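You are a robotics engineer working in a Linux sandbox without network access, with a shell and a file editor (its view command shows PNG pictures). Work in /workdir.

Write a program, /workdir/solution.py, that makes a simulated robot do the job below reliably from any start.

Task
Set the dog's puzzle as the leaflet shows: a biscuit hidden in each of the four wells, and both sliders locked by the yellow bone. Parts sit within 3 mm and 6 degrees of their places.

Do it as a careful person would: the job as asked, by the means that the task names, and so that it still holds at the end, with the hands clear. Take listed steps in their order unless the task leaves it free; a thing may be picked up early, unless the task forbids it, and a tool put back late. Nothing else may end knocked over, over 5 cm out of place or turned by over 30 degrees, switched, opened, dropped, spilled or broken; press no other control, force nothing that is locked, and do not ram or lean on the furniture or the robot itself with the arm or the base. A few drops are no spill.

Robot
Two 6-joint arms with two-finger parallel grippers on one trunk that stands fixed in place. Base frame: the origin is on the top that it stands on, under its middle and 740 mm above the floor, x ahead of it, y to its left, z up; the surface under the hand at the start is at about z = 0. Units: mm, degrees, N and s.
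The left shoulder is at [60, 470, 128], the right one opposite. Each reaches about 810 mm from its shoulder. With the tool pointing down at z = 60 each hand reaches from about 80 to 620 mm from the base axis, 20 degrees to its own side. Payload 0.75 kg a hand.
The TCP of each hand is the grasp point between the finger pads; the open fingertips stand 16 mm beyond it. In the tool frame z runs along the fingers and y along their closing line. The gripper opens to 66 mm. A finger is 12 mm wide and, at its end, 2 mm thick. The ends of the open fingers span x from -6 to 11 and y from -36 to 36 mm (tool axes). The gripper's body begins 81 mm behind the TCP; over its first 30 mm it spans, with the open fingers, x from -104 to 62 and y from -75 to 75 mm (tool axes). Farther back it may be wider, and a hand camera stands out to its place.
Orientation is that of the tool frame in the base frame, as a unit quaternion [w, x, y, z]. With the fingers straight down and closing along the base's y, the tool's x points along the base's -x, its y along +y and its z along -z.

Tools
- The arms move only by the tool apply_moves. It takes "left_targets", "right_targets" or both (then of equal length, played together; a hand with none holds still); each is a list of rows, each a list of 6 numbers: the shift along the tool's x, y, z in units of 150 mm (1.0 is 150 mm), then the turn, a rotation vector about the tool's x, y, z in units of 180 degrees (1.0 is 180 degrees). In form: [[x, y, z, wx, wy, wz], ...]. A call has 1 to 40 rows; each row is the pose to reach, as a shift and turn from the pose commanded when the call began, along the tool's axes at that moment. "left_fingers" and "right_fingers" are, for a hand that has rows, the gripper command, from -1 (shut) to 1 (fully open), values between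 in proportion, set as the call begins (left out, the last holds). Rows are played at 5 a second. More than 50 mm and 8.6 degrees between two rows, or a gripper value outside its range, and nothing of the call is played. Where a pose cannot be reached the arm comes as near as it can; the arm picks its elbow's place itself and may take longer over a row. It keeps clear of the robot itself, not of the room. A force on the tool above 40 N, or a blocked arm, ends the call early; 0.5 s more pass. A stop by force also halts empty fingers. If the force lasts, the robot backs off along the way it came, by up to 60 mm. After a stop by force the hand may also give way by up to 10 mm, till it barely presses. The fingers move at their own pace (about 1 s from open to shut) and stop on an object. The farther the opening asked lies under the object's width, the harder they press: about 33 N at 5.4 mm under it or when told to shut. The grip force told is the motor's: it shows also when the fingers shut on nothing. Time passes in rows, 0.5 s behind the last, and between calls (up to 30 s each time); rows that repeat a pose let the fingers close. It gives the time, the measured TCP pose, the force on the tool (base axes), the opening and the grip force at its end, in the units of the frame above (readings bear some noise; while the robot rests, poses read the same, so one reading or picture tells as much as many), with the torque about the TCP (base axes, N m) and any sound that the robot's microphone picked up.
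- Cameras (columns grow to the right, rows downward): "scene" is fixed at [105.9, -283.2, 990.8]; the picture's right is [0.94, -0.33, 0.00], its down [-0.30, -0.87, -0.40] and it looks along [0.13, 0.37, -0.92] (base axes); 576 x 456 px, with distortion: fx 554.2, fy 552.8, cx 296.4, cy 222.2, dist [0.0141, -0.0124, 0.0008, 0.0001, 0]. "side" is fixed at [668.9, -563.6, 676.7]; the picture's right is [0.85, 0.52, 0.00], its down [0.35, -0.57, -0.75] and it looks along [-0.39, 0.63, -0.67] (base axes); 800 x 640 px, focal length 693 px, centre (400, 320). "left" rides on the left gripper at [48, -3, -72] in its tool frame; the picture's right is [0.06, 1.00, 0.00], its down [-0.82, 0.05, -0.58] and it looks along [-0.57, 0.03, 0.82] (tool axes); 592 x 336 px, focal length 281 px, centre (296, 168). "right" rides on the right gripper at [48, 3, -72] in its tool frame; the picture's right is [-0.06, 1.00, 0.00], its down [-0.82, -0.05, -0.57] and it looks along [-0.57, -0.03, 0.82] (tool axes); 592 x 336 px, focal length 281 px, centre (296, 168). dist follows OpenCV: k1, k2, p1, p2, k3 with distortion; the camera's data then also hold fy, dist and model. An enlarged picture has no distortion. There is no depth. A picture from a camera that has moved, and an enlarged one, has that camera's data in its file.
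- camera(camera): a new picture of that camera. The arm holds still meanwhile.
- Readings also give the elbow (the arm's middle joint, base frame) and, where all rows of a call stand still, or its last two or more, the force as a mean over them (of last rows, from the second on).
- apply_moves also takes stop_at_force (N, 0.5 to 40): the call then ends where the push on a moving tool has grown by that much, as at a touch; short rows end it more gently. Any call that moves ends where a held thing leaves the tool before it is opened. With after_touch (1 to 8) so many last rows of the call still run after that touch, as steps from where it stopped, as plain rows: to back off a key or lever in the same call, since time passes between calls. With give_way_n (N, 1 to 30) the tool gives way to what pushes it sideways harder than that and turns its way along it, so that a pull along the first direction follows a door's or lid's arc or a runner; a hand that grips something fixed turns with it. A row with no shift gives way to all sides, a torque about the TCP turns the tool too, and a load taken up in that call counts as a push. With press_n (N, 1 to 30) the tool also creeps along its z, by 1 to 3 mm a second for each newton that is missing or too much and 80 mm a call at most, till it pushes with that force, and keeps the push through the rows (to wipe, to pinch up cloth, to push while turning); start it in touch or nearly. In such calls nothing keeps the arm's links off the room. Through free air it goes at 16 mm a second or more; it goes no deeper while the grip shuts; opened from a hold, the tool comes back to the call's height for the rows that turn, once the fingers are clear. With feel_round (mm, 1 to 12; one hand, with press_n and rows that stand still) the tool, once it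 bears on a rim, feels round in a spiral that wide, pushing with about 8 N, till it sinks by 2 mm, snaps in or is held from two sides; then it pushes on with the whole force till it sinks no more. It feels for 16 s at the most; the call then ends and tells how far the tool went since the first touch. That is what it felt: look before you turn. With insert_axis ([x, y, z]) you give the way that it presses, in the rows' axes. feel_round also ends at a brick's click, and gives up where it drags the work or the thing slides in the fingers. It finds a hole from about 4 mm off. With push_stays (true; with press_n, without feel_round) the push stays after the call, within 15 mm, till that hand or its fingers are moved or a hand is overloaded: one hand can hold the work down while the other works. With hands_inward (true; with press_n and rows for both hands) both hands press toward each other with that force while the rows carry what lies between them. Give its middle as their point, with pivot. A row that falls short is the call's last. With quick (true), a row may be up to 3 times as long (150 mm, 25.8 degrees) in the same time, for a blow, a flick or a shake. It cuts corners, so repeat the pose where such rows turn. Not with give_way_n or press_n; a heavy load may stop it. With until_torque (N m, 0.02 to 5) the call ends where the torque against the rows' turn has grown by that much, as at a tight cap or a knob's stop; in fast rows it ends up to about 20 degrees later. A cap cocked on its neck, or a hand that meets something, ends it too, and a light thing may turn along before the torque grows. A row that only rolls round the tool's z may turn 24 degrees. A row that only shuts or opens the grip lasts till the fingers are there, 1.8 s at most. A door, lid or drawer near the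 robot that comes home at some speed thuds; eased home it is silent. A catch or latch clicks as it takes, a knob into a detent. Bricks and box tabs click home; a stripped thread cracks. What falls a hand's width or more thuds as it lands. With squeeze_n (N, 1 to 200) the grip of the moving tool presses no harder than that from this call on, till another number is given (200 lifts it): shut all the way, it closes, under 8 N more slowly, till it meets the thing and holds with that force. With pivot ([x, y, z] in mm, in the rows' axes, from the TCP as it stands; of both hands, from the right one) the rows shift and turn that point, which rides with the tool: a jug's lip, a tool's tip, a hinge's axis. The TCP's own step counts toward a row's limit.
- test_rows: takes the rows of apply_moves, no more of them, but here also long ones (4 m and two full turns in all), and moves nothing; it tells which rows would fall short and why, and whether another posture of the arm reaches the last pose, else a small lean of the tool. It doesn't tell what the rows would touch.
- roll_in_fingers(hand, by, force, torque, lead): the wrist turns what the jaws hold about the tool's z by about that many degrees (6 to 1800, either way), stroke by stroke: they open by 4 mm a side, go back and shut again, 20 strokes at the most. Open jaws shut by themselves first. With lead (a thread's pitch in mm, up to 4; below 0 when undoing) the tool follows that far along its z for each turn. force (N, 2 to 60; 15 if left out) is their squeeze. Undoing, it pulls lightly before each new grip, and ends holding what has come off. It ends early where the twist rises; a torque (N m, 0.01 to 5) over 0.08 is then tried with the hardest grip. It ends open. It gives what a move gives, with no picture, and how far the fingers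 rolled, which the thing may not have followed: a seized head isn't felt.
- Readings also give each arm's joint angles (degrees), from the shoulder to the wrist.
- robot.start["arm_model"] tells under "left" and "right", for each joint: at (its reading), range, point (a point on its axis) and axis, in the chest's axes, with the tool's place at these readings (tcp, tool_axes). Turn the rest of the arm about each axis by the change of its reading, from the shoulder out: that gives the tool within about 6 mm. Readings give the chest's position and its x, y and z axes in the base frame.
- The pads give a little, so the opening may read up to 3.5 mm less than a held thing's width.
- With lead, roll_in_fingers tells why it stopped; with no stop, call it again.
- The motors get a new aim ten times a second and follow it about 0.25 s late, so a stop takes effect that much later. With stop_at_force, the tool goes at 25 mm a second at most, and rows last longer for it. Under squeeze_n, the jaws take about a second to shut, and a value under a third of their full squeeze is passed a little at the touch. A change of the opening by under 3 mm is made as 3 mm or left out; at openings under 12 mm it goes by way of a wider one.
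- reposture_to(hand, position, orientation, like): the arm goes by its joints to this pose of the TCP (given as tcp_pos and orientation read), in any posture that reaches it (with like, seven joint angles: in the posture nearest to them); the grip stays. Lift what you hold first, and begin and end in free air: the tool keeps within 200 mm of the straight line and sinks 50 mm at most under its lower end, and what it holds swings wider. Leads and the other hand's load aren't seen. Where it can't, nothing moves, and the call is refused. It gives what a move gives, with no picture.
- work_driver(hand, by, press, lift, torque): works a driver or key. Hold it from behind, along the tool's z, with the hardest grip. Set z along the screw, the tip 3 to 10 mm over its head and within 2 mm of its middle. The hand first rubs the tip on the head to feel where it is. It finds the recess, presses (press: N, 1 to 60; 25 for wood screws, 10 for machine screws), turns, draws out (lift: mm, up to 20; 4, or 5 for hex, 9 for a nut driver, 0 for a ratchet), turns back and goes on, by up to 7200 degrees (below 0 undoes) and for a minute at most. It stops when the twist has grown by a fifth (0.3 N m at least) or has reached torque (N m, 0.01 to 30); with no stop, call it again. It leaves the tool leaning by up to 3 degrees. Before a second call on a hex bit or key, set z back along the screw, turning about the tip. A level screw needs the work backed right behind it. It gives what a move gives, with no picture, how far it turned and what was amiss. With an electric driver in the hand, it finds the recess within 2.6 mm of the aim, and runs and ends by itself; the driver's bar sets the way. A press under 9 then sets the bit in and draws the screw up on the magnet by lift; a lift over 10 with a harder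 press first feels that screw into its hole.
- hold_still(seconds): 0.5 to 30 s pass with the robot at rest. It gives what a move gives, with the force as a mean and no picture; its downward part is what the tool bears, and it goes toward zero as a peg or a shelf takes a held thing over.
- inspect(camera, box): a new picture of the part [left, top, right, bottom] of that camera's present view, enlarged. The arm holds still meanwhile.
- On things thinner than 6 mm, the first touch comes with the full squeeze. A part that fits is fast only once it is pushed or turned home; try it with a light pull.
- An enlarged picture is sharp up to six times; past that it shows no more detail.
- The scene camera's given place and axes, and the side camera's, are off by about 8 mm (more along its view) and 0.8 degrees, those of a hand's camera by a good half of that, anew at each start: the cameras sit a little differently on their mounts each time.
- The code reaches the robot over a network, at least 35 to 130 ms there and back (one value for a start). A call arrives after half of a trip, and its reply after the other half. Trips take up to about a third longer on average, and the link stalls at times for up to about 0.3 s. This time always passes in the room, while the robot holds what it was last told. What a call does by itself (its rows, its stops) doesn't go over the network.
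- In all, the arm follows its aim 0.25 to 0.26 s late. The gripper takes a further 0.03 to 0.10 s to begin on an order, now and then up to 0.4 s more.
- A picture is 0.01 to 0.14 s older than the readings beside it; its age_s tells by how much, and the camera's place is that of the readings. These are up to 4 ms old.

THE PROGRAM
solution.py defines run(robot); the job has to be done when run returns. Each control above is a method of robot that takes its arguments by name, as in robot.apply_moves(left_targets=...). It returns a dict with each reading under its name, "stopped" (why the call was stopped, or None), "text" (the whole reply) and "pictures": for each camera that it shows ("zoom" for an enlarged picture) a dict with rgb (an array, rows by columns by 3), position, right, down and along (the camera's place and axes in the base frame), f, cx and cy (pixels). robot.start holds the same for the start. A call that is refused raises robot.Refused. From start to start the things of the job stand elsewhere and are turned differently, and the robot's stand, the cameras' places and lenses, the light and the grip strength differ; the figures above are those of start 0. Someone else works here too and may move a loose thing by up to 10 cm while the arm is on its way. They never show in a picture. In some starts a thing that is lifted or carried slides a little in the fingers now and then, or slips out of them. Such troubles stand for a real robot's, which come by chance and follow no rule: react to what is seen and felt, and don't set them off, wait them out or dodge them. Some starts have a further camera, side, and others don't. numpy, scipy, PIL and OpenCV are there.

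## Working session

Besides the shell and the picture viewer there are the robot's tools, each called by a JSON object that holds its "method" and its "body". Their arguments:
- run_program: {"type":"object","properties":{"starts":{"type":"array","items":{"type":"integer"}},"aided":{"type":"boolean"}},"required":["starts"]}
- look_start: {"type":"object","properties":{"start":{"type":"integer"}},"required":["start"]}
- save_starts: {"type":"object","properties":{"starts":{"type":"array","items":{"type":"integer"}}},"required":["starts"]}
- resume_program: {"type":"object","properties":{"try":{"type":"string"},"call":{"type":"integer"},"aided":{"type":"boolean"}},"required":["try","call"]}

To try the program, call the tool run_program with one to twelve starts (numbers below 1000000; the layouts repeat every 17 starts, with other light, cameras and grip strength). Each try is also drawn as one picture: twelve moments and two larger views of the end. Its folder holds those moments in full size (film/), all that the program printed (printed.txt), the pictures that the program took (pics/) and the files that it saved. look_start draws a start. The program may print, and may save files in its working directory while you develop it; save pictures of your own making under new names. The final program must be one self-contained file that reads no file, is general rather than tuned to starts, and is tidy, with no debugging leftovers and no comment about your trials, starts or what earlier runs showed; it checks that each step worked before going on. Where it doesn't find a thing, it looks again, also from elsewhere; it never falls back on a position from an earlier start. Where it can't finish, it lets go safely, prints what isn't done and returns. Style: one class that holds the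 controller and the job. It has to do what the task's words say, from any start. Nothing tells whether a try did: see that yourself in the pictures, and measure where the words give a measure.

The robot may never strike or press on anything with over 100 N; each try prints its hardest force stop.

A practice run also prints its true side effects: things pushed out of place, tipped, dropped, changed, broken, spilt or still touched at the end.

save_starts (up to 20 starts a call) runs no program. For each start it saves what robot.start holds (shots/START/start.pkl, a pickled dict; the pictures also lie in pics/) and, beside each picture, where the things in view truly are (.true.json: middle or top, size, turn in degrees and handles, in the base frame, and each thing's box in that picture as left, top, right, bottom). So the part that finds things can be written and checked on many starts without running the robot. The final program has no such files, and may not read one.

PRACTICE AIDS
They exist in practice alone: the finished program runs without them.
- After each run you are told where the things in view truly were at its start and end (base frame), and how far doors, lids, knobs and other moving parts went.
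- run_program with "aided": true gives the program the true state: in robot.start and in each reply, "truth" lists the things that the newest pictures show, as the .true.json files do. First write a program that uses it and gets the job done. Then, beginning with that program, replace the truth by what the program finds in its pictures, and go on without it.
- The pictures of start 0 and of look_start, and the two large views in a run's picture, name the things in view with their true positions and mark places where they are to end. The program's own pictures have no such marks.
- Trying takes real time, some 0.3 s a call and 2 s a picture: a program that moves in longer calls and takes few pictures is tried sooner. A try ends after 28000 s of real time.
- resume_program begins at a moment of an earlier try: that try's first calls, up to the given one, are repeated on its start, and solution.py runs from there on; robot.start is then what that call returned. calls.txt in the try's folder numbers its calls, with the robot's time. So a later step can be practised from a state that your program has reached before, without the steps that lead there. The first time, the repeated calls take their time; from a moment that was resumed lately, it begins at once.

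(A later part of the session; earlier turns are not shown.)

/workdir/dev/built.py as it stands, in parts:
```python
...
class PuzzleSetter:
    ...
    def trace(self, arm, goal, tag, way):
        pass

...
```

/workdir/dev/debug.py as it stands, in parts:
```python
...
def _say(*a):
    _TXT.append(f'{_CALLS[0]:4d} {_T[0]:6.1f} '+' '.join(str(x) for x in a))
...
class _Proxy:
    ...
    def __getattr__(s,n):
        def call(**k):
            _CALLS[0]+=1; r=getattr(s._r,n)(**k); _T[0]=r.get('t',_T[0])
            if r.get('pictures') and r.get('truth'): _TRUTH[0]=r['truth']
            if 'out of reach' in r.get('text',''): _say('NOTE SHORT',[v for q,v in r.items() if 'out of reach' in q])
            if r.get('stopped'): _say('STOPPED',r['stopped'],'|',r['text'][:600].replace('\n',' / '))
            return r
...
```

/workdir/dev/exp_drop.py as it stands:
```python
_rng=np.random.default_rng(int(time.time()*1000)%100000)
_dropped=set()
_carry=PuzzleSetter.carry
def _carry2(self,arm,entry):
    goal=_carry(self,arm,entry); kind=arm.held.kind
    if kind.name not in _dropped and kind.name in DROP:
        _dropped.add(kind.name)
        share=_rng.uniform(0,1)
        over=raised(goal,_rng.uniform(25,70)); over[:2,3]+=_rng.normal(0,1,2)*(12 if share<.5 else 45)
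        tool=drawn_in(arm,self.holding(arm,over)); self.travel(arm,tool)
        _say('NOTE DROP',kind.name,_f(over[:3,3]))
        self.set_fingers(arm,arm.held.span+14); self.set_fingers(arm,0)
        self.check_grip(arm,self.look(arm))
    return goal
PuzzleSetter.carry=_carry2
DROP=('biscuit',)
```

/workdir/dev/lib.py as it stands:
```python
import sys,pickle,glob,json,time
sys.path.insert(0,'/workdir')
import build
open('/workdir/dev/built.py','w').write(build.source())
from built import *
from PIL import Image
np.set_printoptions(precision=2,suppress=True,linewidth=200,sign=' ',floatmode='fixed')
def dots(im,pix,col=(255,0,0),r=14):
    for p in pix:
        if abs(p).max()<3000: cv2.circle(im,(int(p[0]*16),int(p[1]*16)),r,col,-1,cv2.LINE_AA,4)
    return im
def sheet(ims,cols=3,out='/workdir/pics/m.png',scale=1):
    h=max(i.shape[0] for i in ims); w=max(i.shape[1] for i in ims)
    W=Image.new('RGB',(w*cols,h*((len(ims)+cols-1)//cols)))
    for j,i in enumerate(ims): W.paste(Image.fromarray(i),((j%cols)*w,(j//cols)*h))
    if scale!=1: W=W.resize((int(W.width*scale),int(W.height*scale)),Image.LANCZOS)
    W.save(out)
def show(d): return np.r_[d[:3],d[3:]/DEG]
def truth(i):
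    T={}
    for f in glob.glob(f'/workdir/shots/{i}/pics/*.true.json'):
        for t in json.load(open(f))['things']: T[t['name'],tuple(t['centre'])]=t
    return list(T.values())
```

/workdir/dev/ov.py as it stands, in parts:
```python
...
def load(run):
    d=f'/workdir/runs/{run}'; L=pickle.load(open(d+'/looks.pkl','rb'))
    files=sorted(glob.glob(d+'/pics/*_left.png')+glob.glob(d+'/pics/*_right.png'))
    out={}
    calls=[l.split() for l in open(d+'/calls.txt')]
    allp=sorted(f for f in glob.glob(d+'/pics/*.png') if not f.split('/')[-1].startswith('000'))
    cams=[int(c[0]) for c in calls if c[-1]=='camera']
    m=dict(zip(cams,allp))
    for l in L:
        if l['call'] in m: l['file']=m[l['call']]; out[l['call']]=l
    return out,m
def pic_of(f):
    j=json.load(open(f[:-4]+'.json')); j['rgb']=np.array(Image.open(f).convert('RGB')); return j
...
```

View /workdir/pics/m.png

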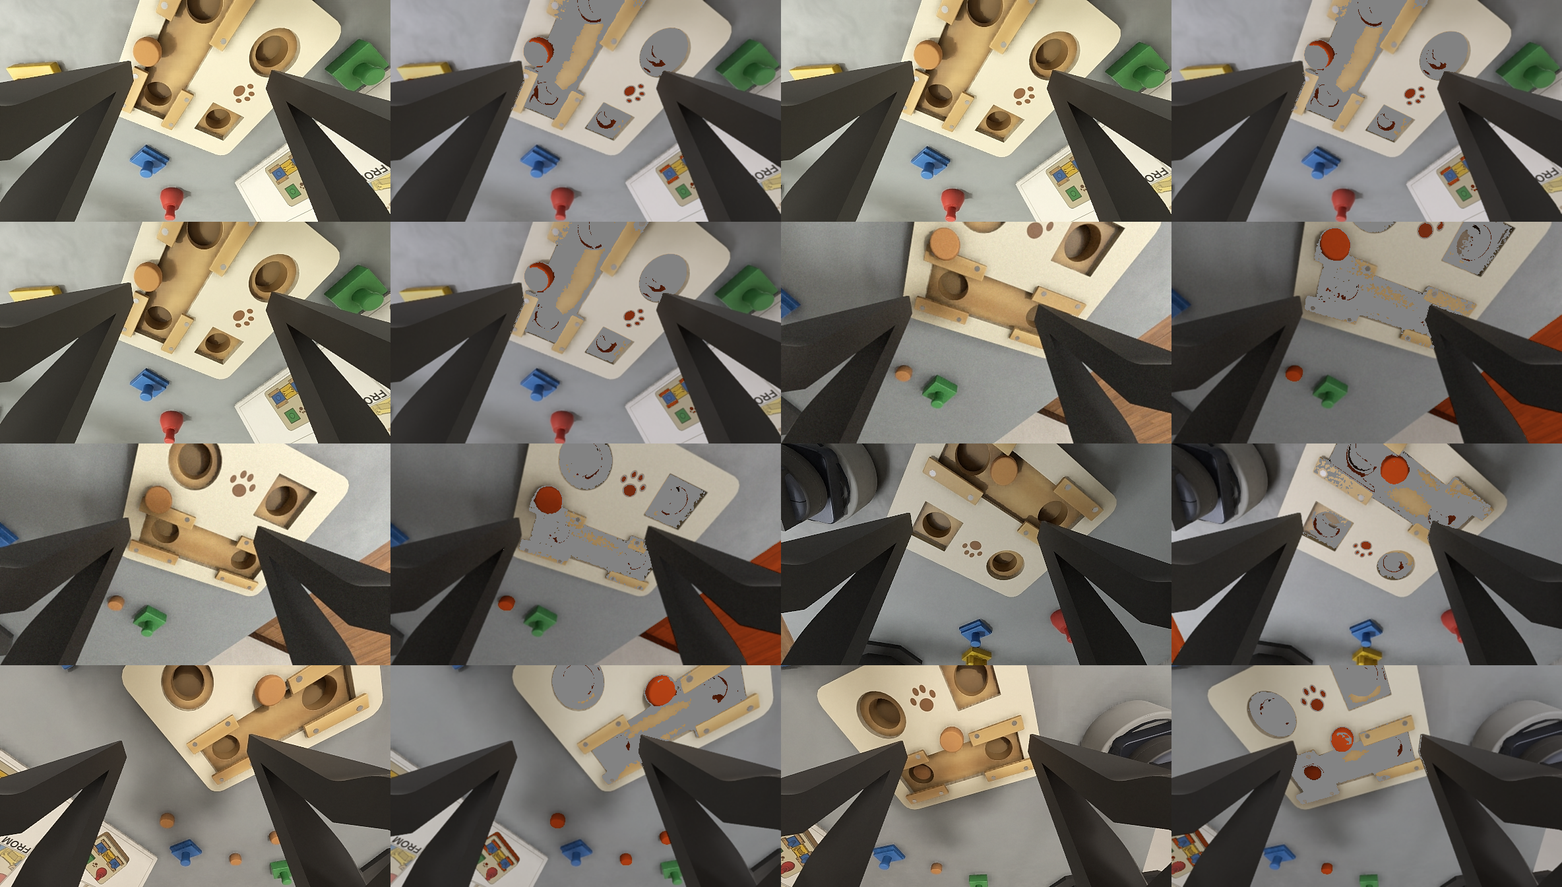

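```bash
cd /workdir && ls runs/024_start7/pics | tail -4; ls runs/024_start7/film; du -sh runs/024_start7/pics; sed -n '414,436p' runs/024_start7/calls.txt; cat dev/explib.py | head -60; cat dev/exp_drag.py; rm pics/m.png; cd dev; python3 ov.py 024_start7 353 413 416
```

```text
712_left.json
712_left.png
714_scene.json
714_scene.png
00_0s.png
01_51s.png
02_87s.png
03_139s.png
04_189s.png
05_284s.png
06_350s.png
07_506s.png
08_593s.png
09_731s.png
10_855s.png
11_997s.png
48M	runs/024_start7/pics
414 660.8 s apply_moves
415 662.9 s apply_moves
416 663.0 s camera
417 665.6 s apply_moves
418 665.7 s camera
419 667.0 s apply_moves
420 668.2 s apply_moves
421 669.4 s apply_moves
422 670.6 s apply_moves
423 671.8 s apply_moves
424 673.0 s apply_moves
425 674.2 s apply_moves
426 675.6 s apply_moves
427 676.8 s apply_moves
428 678.5 s apply_moves
429 680.2 s apply_moves
430 680.3 s camera
431 681.7 s apply_moves
432 682.7 s apply_moves
433 684.5 s apply_moves
434 684.6 s camera
435 686.2 s apply_moves
436 688.1 s apply_moves
import numpy as np, pickle, time
from scipy.spatial.transform import Rotation as Rot
def quat2R(q): return Rot.from_quat([q[1],q[2],q[3],q[0]]).as_matrix()
def rv(v): return Rot.from_rotvec(v).as_matrix()
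def logR(R): return Rot.from_matrix(R).as_rotvec()
DOWN=np.diag([-1.,1,-1])
def down(yaw,lean=0):
    return rv([0,0,np.radians(yaw)])@rv([0,-np.radians(lean),0])@DOWN
class X:
    def __init__(s,robot):
        s.r=robot; s.last=robot.start; s.log=[]
        s.cmd={h:(np.array(s.last[h+'_tcp_pos'],float),DOWN.copy()) for h in('left','right')}
        s.rec('start',robot.start)
    def rec(s,tag,r,**kw):
        d={k:v for k,v in r.items() if k!='pictures'}
        d['pics']={c:{k:v for k,v in p.items()} for c,p in r.get('pictures',{}).items()}
        d['tag']=tag; d['cmd']={h:(v[0].copy(),v[1].copy()) for h,v in s.cmd.items()}; d.update(kw)
        s.log.append(d)
    def save(s): pickle.dump(s.log,open('log.pkl','wb'))
    def move(s,h,p,R=None,step=30,astep=7,hold=0,tag='move',**kw):
        p0,R0=s.cmd[h]; p=np.array(p,float)
        if R is None: R=R0
        w=logR(R0.T@R); d=R0.T@(p-p0)
        n=int(max(1,np.ceil(np.linalg.norm(d)/step),np.ceil(np.degrees(np.linalg.norm(w))/astep)))
        rows=[list(d*k/n/150)+list(w*k/n/np.pi) for k in range(1,n+1)]
        rows+= [rows[-1]]*hold
        if 'fingers' in kw: kw[h+'_fingers']=kw.pop('fingers')
        r=s.r.apply_moves(**{h+'_targets':rows},**kw)
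        s.cmd[h]=(p,R); s.last=r; s.rec(tag,r,hand=h)
        if r['stopped']: print('STOP',r['text'])
        return r
    def pic(s,c,tag=''):
        r=s.r.camera(camera=c); s.rec('pic'+tag,r,cam=c); return r['pictures'][c]
    def zoom(s,c,box,tag=''):
        r=s.r.inspect(camera=c,box=[int(round(b)) for b in box]); s.rec('zoom'+tag,r,cam=c); return r['pictures']['zoom']
    def proj(s,pic,P):
        d=np.array(P)-pic['position']; z=d@pic['along']
        return np.array([pic['cx']+pic['f']*(d@pic['right'])/z, pic['cy']+pic['f']*(d@pic['down'])/z]),z
    def zoom_at(s,c,pic,P,size,tag=''):
        uv,z=s.proj(pic,P); H,W=pic['rgb'].shape[:2]
        hh=size/2*pic['f']/z; hw=hh*W/H
        box=[max(0,uv[0]-hw),max(0,uv[1]-hh),min(W,uv[0]+hw),min(H,uv[1]+hh)]
        try: return s.zoom(c,box,tag)
        except s.r.Refused as e: print('refused',e)
    def path(s,h,poses,tag='path',**kw):
        p0,R0=s.cmd[h]
        rows=[list(R0.T@(p-p0)/150)+list(logR(R0.T@R)/np.pi) for p,R in poses]
        if 'fingers' in kw: kw[h+'_fingers']=kw.pop('fingers')
        r=s.r.apply_moves(**{h+'_targets':rows},**kw)
        s.cmd[h]=poses[-1]; s.last=r; s.rec(tag,r,hand=h)
        if r['stopped']: print('STOP',r['text'])
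        return r
PuzzleSetter.trace3=lambda s,arm,tool,p:_say('NOTE   tip',_f(s.board[:3,:3].T@(transform(arm.tool,p)-transform(tool,p))))
_rng=np.random.default_rng(int(time.time()*1000)%100000)
def _off(place): return (place.part.pose-place.rest)[:2,3]
def _bring(self, places):
    kind = places[0].kind
    plan = self.plan(kind, places)
    arm, place = plan.arm, plan.place
    self.pick(plan)
    if place is None:
        self.set_down(arm, plan.spot); return
    goal = self.carry(arm, place.entry)
    self.lower_biscuit(arm, goal)
    tool=arm.tool; at=self.load_on_board(arm)
    v=int(_rng.integers(2)); span, arm.held = arm.held.span, None
    if v==0: self.set_fingers(arm, span+7)
    if v==1: self.set_fingers(arm, span+7, 6)
    if v==2:
        self.set_fingers(arm, 0, 1); self.set_fingers(arm, arm.opening+4.5, 1)
    self.inspect(arm, place, place.rest)
    _say('NOTE REL',v,'moved %.1f'%np.linalg.norm((place.part.pose-at)[:2,3]),'z %.1f'%at[2,3])
    for k in range(2):
        o=_off(place); aim=np.zeros(3) if np.linalg.norm(o)>2 else np.r_[-3.2*unit(o),0]
        self.drag(arm,place,tool,aim)
        _say('NOTE DRAG lean %.0f from'%(np.arcsin(-tool[2,0])/DEG),_f(o),'aim',_f(aim[:2]),'got',_f(_off(place)),'err %.1f'%np.linalg.norm(_off(place)-aim[:2]))
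PuzzleSetter.bring=_bring
_und=PuzzleSetter.undone
PuzzleSetter.undone=lambda s:[p for p in _und(s) if p.kind is BISCUIT]Traceback (most recent call last):
  File "/workdir/dev/ov.py", line 31, in <module>
    else: ims.append(draw(L[int(a)]))
                          ~^^^^^^^^
KeyError: 353
```

View /workdir/pics/m.png

```text
The path /workdir/pics/m.png does not exist. Please provide a valid path.
```

```bash
cd /workdir/dev && python3 - <<'E'
s=open('ov.py').read()
s=s.replace("    m=dict(zip(cams,allp))\n","""    m=dict(zip(cams,allp))
    for t in open(d+'/trace.txt'):
        if 'restated' in t and 'moved [0.0 0.0 0.0 0.0 0.0 0.0]' in t and run<'025':
            r=int(t.split()[0]); m={c+(c>=r):f for c,f in m.items()}
""")
open('ov.py','w').write(s)
s=open('debug.py').read()
s=s.replace("_CALLS[0]+=1; r=getattr(s._r,n)(**k); _T[0]=r.get('t',_T[0])","""
            try: r=getattr(s._r,n)(**k)
            except s.Refused as e: _say('NOTE REFUSED',n,e); raise
            _CALLS[0]+=1; _T[0]=r.get('t',_T[0])""".lstrip(' ').lstrip('\n').lstrip(' '))
open('debug.py','w').write(s)
E
python3 ov.py 024_start7 416 421 423 435 449 451 463 477 479
```

```text
(no output)
```

View /workdir/pics/m.png

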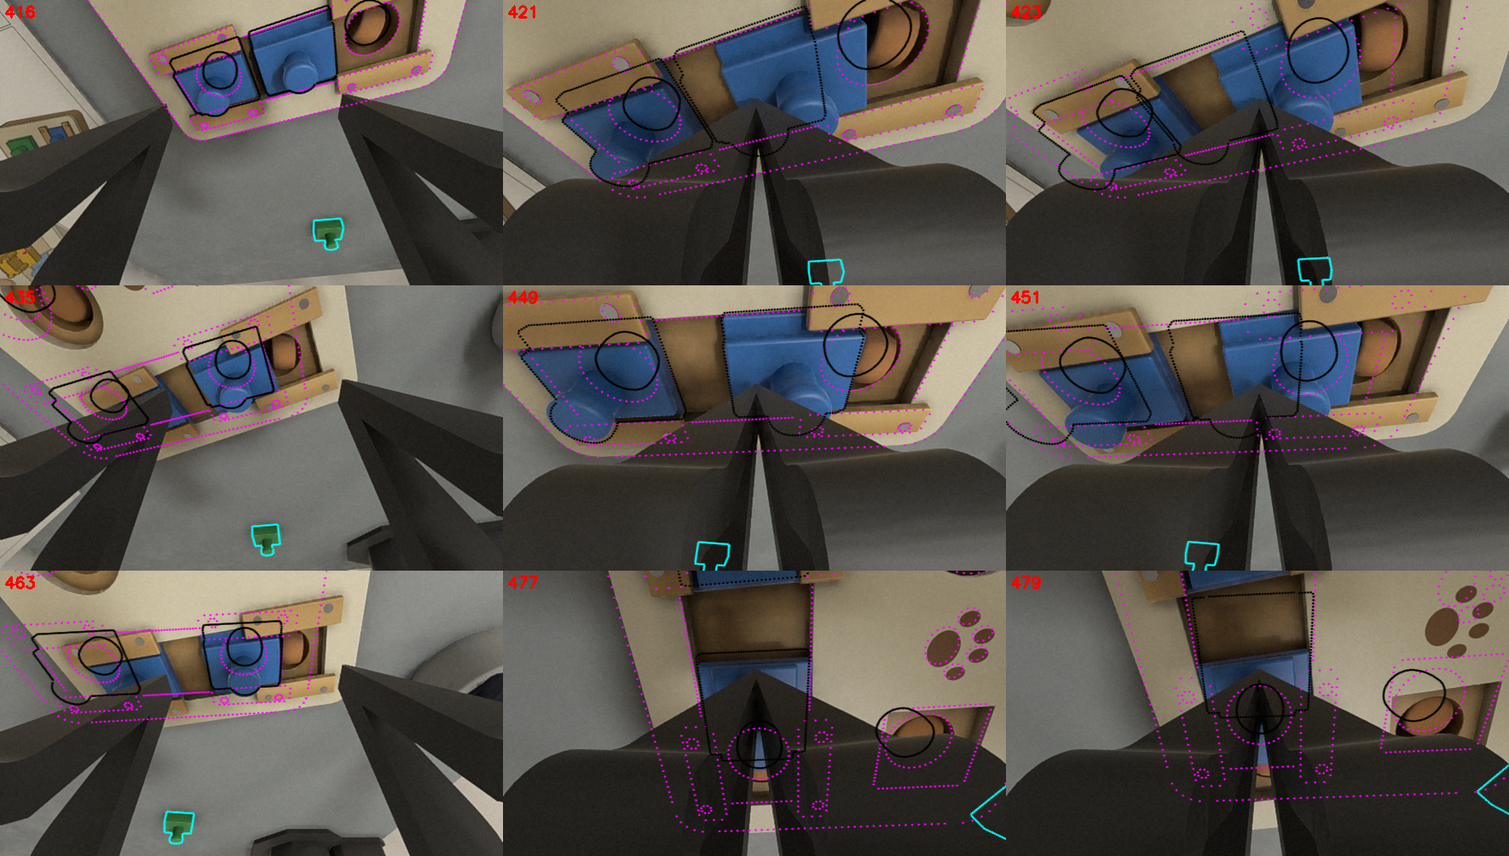

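```bash
cd /workdir && ls && wc -l src/*.py dev/debug.py dev/exp_drop.py && cat build.py && cat src/a_geometry.py src/b_shapes.py
```

```text
build.py
dev
mont.py
pics
runs
shots
show_starts.py
solution.py
src
src_v1
src_v2
src_v3
src_v4
src_v5
start0
   110 src/a_geometry.py
   153 src/b_shapes.py
   414 src/c_vision.py
   182 src/d_arm.py
   402 src/e_control.py
   514 src/f_job.py
    99 dev/debug.py
    16 dev/exp_drop.py
  1890 total
import glob,sys
def source(extra=()):
    return ''.join(open(f).read() for f in sorted(glob.glob('/workdir/src/*.py')))+''.join('\n\n'+open(f).read() for f in extra)
if __name__=='__main__':
    s=source(sys.argv[1:]); compile(s,'solution.py','exec'); open('/workdir/solution.py','w').write(s); print(len(s.splitlines()),'lines')
"""Sets the dog's puzzle: four biscuits, two sliders, the bone and both covers.

Poses are 4 x 4 matrices, lengths are in mm and angles in radians.
"""
from contextlib import suppress
from dataclasses import make_dataclass
from itertools import chain
from types import SimpleNamespace as Record

import cv2
import numpy as np

DEG = np.pi / 180
X, Y, Z = np.eye(3)


# ---------------------------------------------------------------- poses

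def rotation(vector):
    return cv2.Rodrigues(np.asarray(vector, float))[0]


def rotation_vector(matrix):
    skew = np.array([matrix[2, 1] - matrix[1, 2], matrix[0, 2] - matrix[2, 0], matrix[1, 0] - matrix[0, 1]]) / 2
    sine, cosine = np.linalg.norm(skew), (matrix[0, 0] + matrix[1, 1] + matrix[2, 2] - 1) / 2
    if sine < 1e-4:
        return skew if cosine > 0 else cv2.Rodrigues(np.array(matrix[:3, :3]))[0].ravel()
    return skew * np.arctan2(sine, cosine) / sine


def pose(shift=(0, 0, 0), turn=(0, 0, 0)):
    result = np.eye(4)
    result[:3, :3], result[:3, 3] = rotation(turn), shift
    return result


def pose_of_axes(position, axes):
    u, _, v = np.linalg.svd(np.array(axes, float).T)
    result = pose(position)
    result[:3, :3] = u @ v
    return result


def pose_of_quaternion(position, quaternion):
    vector = np.array(quaternion[1:], float)
    sine = max(np.linalg.norm(vector), 1e-9)
    return pose(position, vector / sine * 2 * np.arctan2(sine, quaternion[0]))


def quaternion_of(frame):
    turn = rotation_vector(frame)
    half = np.linalg.norm(turn) / 2
    return np.r_[np.cos(half), np.sin(half) * unit(turn)]


def inverse(frame):
    result = np.eye(4)
    result[:3, :3] = frame[:3, :3].T
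    result[:3, 3] = -frame[:3, 3] @ frame[:3, :3]
    return result


def difference(start, end):
    """Shift and turn from one pose to another, in the axes of the first."""
    step = inverse(start) @ end
    return np.r_[step[:3, 3], rotation_vector(step)]


def apart(one, other):
    """The level distance between two poses."""
    return np.linalg.norm(one[:2, 3] - other[:2, 3])


def blend(start, end, share):
    step = difference(start, end) * share
    return start @ pose(step[:3], step[3:])


def transform(frame, points):
    return np.asarray(points, float) @ frame[:3, :3].T + frame[:3, 3]


def raised(frame, height):
    return pose(Z * height) @ frame


def heading(frame):
    return np.arctan2(frame[1, 0] - frame[0, 1], frame[0, 0] + frame[1, 1])


def tilt(frame):
    return np.arccos(np.clip(frame[2, 2], -1, 1))


def levelled(frame, height=0.0):
    return pose((frame[0, 3], frame[1, 3], height), Z * heading(frame))


def wrapped(angle, period=2 * np.pi):
    return (angle + period / 2) % period - period / 2


def unit(vectors):
    return vectors / np.maximum(np.linalg.norm(vectors, axis=-1, keepdims=True), 1e-9)


def grid(*axes):
    return np.stack(np.meshgrid(*axes, indexing='ij'), -1).reshape(-1, len(axes)).astype(float)


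# ---------------------------------------------------------------- shapes
# The board's x runs along its channel, its y from the channel toward the paw print.

RAIL_TOP, BOARD_TOP, FLOOR, WELL_FLOOR = 42.0, 37.0, 29.0, 9.0
CHANNEL_Y, CHANNEL_END, SLIDER_X = -40.0, 82.5, 55.5
ROUND_AT, SQUARE_AT = (-52.0, 46.0), (52.0, 46.0)
WELLS = ((-SLIDER_X, CHANNEL_Y), (SLIDER_X, CHANNEL_Y), ROUND_AT, SQUARE_AT)
WELL_RADIUS = 17.0
FINGERTIP = 16.0


def board_height(x, y):
    """Height of the bare board over points of its own frame; 0 beside it."""
    along, across = abs(x), abs(y - CHANNEL_Y)
    height = BOARD_TOP * (np.hypot(np.maximum(along - 88.5, 0), np.maximum(abs(y) - 75.5, 0)) < 16.5)
    height[(along < CHANNEL_END) & (across < 26)] = FLOOR
    height[np.hypot(x - ROUND_AT[0], y - ROUND_AT[1]) < 26] = FLOOR
    height[np.maximum(abs(x - SQUARE_AT[0]), abs(y - SQUARE_AT[1])) < 24] = FLOOR
    height[np.minimum(np.hypot(along - SLIDER_X, across),
                      np.hypot(along - SQUARE_AT[0], y - SQUARE_AT[1])) < WELL_RADIUS] = WELL_FLOOR
    height[(along > 29.2) & (along < 89.8) & (across > 20.3) & (across < 35.7)] = RAIL_TOP
    return height


def line_edge(start, end, bright, spacing=3.0, polar=1):
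    """Rows of point, tangent, way to the brighter side, and whether that side is sure."""
    start, end = np.array(start, float), np.array(end, float)
    count = max(2, int(np.linalg.norm(end - start) / spacing))
    share = 0.04 + 0.92 * (np.arange(count)[:, None] + 0.5) / count
    return np.c_[start + (end - start) * share, np.tile(np.r_[unit(end - start), bright, polar], (count, 1))]


def oval_edge(centre, a, b, count, outward=1, polar=1, first=0.0, span=2 * np.pi):
    angle = first + span * (np.arange(count) + 0.5) / count
    cos, sin, zero = np.cos(angle), np.sin(angle), np.zeros(count)
    return np.c_[np.c_[a * cos, b * sin, zero] + centre, unit(np.c_[-a * sin, b * cos, zero]),
                 outward * unit(np.c_[b * cos, a * sin, zero]), zero + polar]


def board_edges():
    top, paw, rail = BOARD_TOP, BOARD_TOP + 0.4, RAIL_TOP - 0.2
    sx, sy = SQUARE_AT
    edges = [oval_edge((*ROUND_AT, top), 25.9, 25.9, 60), oval_edge((0, 40.2, paw), 7.5, 6.6, 18)]
    edges += [oval_edge((*well, FLOOR), WELL_RADIUS, WELL_RADIUS, 36) for well in WELLS]
    for s in (1, -1):
        edges += [line_edge((-88.5, 92 * s, top), (88.5, 92 * s, top), -s * Y, 4),
                  line_edge((105 * s, -75.5, top), (105 * s, 75.5, top), -s * X, 4),
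                  line_edge((-29, CHANNEL_Y + 26 * s, top), (29, CHANNEL_Y + 26 * s, top), s * Y, 2),
                  line_edge((CHANNEL_END * s, -60, top), (CHANNEL_END * s, -20, top), s * X),
                  line_edge((sx - 24, sy + 24 * s, top), (sx + 24, sy + 24 * s, top), s * Y, 2.5),
                  line_edge((sx + 24 * s, sy - 24, top), (sx + 24 * s, sy + 24, top), s * X, 2.5),
                  oval_edge((11.05 * s, 47.7, paw), 3, 3.85, 10), oval_edge((3.95 * s, 55.25, paw), 3, 3.85, 10)]
        for t in (1, -1):
            inner, outer = CHANNEL_Y + 20.2 * t, CHANNEL_Y + 35.8 * t
            edges += [oval_edge((88.5 * s, 75.5 * t, top), 16.5, 16.5, 5, -1, 1, np.arctan2(t, s) - np.pi / 4, np.pi / 2),
                      line_edge((29.2 * s, inner, rail), (89.8 * s, inner, rail), t * Y, 4, 0),
                      line_edge((29.2 * s, outer, rail), (89.8 * s, outer, rail), t * Y, 4, 0),
                      line_edge((29.2 * s, inner, rail), (29.2 * s, outer, rail), -s * X, 4, 0),
                      line_edge((89.8 * s, inner, rail), (89.8 * s, outer, rail), s * X, 4, 0)]
            edges += [oval_edge((x * s, CHANNEL_Y + 31 * t, RAIL_TOP + 0.3), 2.85, 2.85, 8, 1, 0) for x in (38, 81)]
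    return np.vstack(edges)


def finger_edges(opening):
    """The outline of both fingers as the hand's camera sees it, in the tool frame."""
    edges = []
    for s in (1, -1):
        near, far = np.array([7.7, s * opening / 2, FINGERTIP]), np.array([-2.25, s * opening / 2, FINGERTIP])
        back = near + 1.6 * s * Y
        edges += [line_edge(near, far, -s * Y, 1), line_edge(near, back, X + Z, 1),
                  line_edge(back, back + 22 * np.array([0.192, 0.463 * s, -1]), X + s * Y, 1),
                  line_edge(far, far + 50 * np.array([-0.36, 0.1 * s, -1]), -s * Y, 2)]
    return np.vstack(edges)


def finger_solid(opening, side):
    """Corners of a hull round one finger, in the tool frame."""
    corners = [(7.7 + 0.192 * h, y, FINGERTIP - h) for h in (0, 66) for y in (0.1 * h, 1.6 + 0.463 * h)]
    corners += [(-2.3 - 0.36 * h, y, FINGERTIP - h) for h in (0, 66) for y in (0.1 * h, 1.6 + 0.463 * h)]
    return (np.array(corners) + Y * opening / 2) * (1, side, 1)


def block(half_x, half_y, low, high, bevel):
    corners = grid((1, -1), (1, -1), (1, -1))[:, None]
    ways = np.array([X, Y, Z, unit(X + Y), unit(X + Z), unit(Y + Z)])
    half = np.array([half_x, half_y, (high - low) / 2])
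    return (corners * (half - bevel + bevel * ways)).reshape(-1, 3) + Z * (low + high) / 2


def turned(profile, x=0.0, y=0.0, count=36):
    angle = np.arange(count) * 2 * np.pi / count
    return np.vstack([np.c_[x + r * np.cos(angle), y + r * np.sin(angle), np.full(count, z)] for r, z in profile])


def knob(foot):
    head = ((8.7, 14.6), (10, 15.1), (10.5, 16.4), (10.5, 20.2), (10, 21.4), (8.7, 21.9))
    return [turned(((9, foot), (9, foot + 16)), count=24), turned([(r, foot + z) for r, z in head], count=24)]


def bone_solids():
    posts = [turned(((6.2, 14), (6.2, 32), (4.1, 34)), x, y, 16) for x, y in grid((19, -19), (5.25, -5.25))]
    return [block(28, 25, 0, 14, 1.3), block(16, 6, 14, 34, 2.2)] + posts


# solids: convex pieces; posts: (radius, height) of cylinders round it; period: the turn that looks the same (0: any);
# tips, hold: heights of the fingertips and of the pads' touch in the grip;
# hue, palest: its range of hues and least saturation; tint: the mix of colours that shows it best.
BISCUIT = Record(name='biscuit', count=4, height=15.5, radius=13.5, period=0, tips=5.5, hold=8.5, squeeze=6,
                 solids=[turned(((11.6, 0), (12.8, 1.3), (13.35, 5.5), (13.35, 9.8), (12.8, 14), (11.6, 15.3)))],
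                 posts=((13.5, 16),), hue=(17, 35), palest=0.3, tint=(1, 0, -1))
SLIDER = Record(name='slider', count=2, height=35, radius=36, period=np.pi, tips=20, hold=30, squeeze=200,
                solids=[block(26, 25, 0, 6.9, 1), block(26, 17.9, 6.9, 12.9, 1)] + knob(13),
                posts=((35, 13), (11, 35)), hue=(195, 240), palest=0.2, tint=(-1, 0, 1))
BONE = Record(name='bone', count=1, height=34, radius=37.5, period=np.pi, tips=20, hold=26, squeeze=200,
              solids=bone_solids(), posts=((36, 14), (26, 34)), hue=(37, 62), palest=0.3, tint=(0, 1, -1))
ROUND_COVER = Record(name='round cover', count=1, height=52, radius=25, period=0, tips=37, hold=47, squeeze=200,
                     solids=[turned(((25, 0), (25, 11.7), (16.2, 29.8)), count=48)] + knob(29.8),
                     posts=((25, 20), (20, 30), (11, 52)), hue=(-14, 11), palest=0.22, tint=(1, -1, 0))
SQUARE_COVER = Record(name='square cover', count=1, height=40, radius=32.5, period=np.pi / 2, tips=25, hold=35, squeeze=200,
                      solids=[block(23, 23, 0, 17.9, 1.2)] + knob(17.9),
                      posts=((31, 18), (11, 40)), hue=(90, 155), palest=0.14, tint=(-1, 1, 0))
KINDS = (BISCUIT, SLIDER, BONE, ROUND_COVER, SQUARE_COVER)
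BOARD_EDGES = board_edges()
Part = make_dataclass('Part', ['kind', 'pose'], eq=False)
Place = make_dataclass('Place', ['kind', 'name', 'rest', 'entry', 'part', 'nudges'], eq=False)

# The leaflet's frame lies in the middle of its lower edge, with y pointing to its back.
LEAFLET_HALF, LEAFLET_DEPTH, LEAFLET_TOP = 210.0, 193.0, np.array([0.0, 148.0, 263.0])
LEAFLET_SOLID = np.array([X * s * LEAFLET_HALF + corner for s in (1, -1)
                          for corner in (0 * Y, LEAFLET_TOP, Y * LEAFLET_DEPTH)])
BOARD_SOLID = np.vstack([turned(((16.5, 0), (16.5, BOARD_TOP)), x, y, 16) for x, y in grid((88.5, -88.5), (75.5, -75.5))])


def leaflet_places():
    """The places in the board's frame, in the leaflet's order; a part is put in at entry and ends at rest."""
    def place(kind, name, rest, entry=None):
        return Place(kind, name, pose(rest), pose(entry or rest), None, 0)

    gap = (0, CHANNEL_Y, FLOOR)
    names = ('first slider', 'second slider', 'round cover', 'square cover')
    return [*(place(BISCUIT, f'biscuit under the {name}', (*at, WELL_FLOOR), (*at, FLOOR + 2))
              for name, at in zip(names, WELLS)),
            *(place(SLIDER, name, (*at, FLOOR), gap) for name, at in zip(names[:2], WELLS)),
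            place(BONE, 'bone', gap),
            place(ROUND_COVER, names[2], (*ROUND_AT, FLOOR)),
            place(SQUARE_COVER, names[3], (*SQUARE_AT, FLOOR))]


def thickness(kind, yaw):
    """What the fingers span when they take a part at this yaw of the hand; None where they get no hold."""
    if kind is not BONE:
        return 26.5 if kind is BISCUIT else 21.0
    return 12.0 if abs(np.sin(yaw)) < 0.01 else 50.4 if abs(np.cos(yaw)) < 0.01 else None
```

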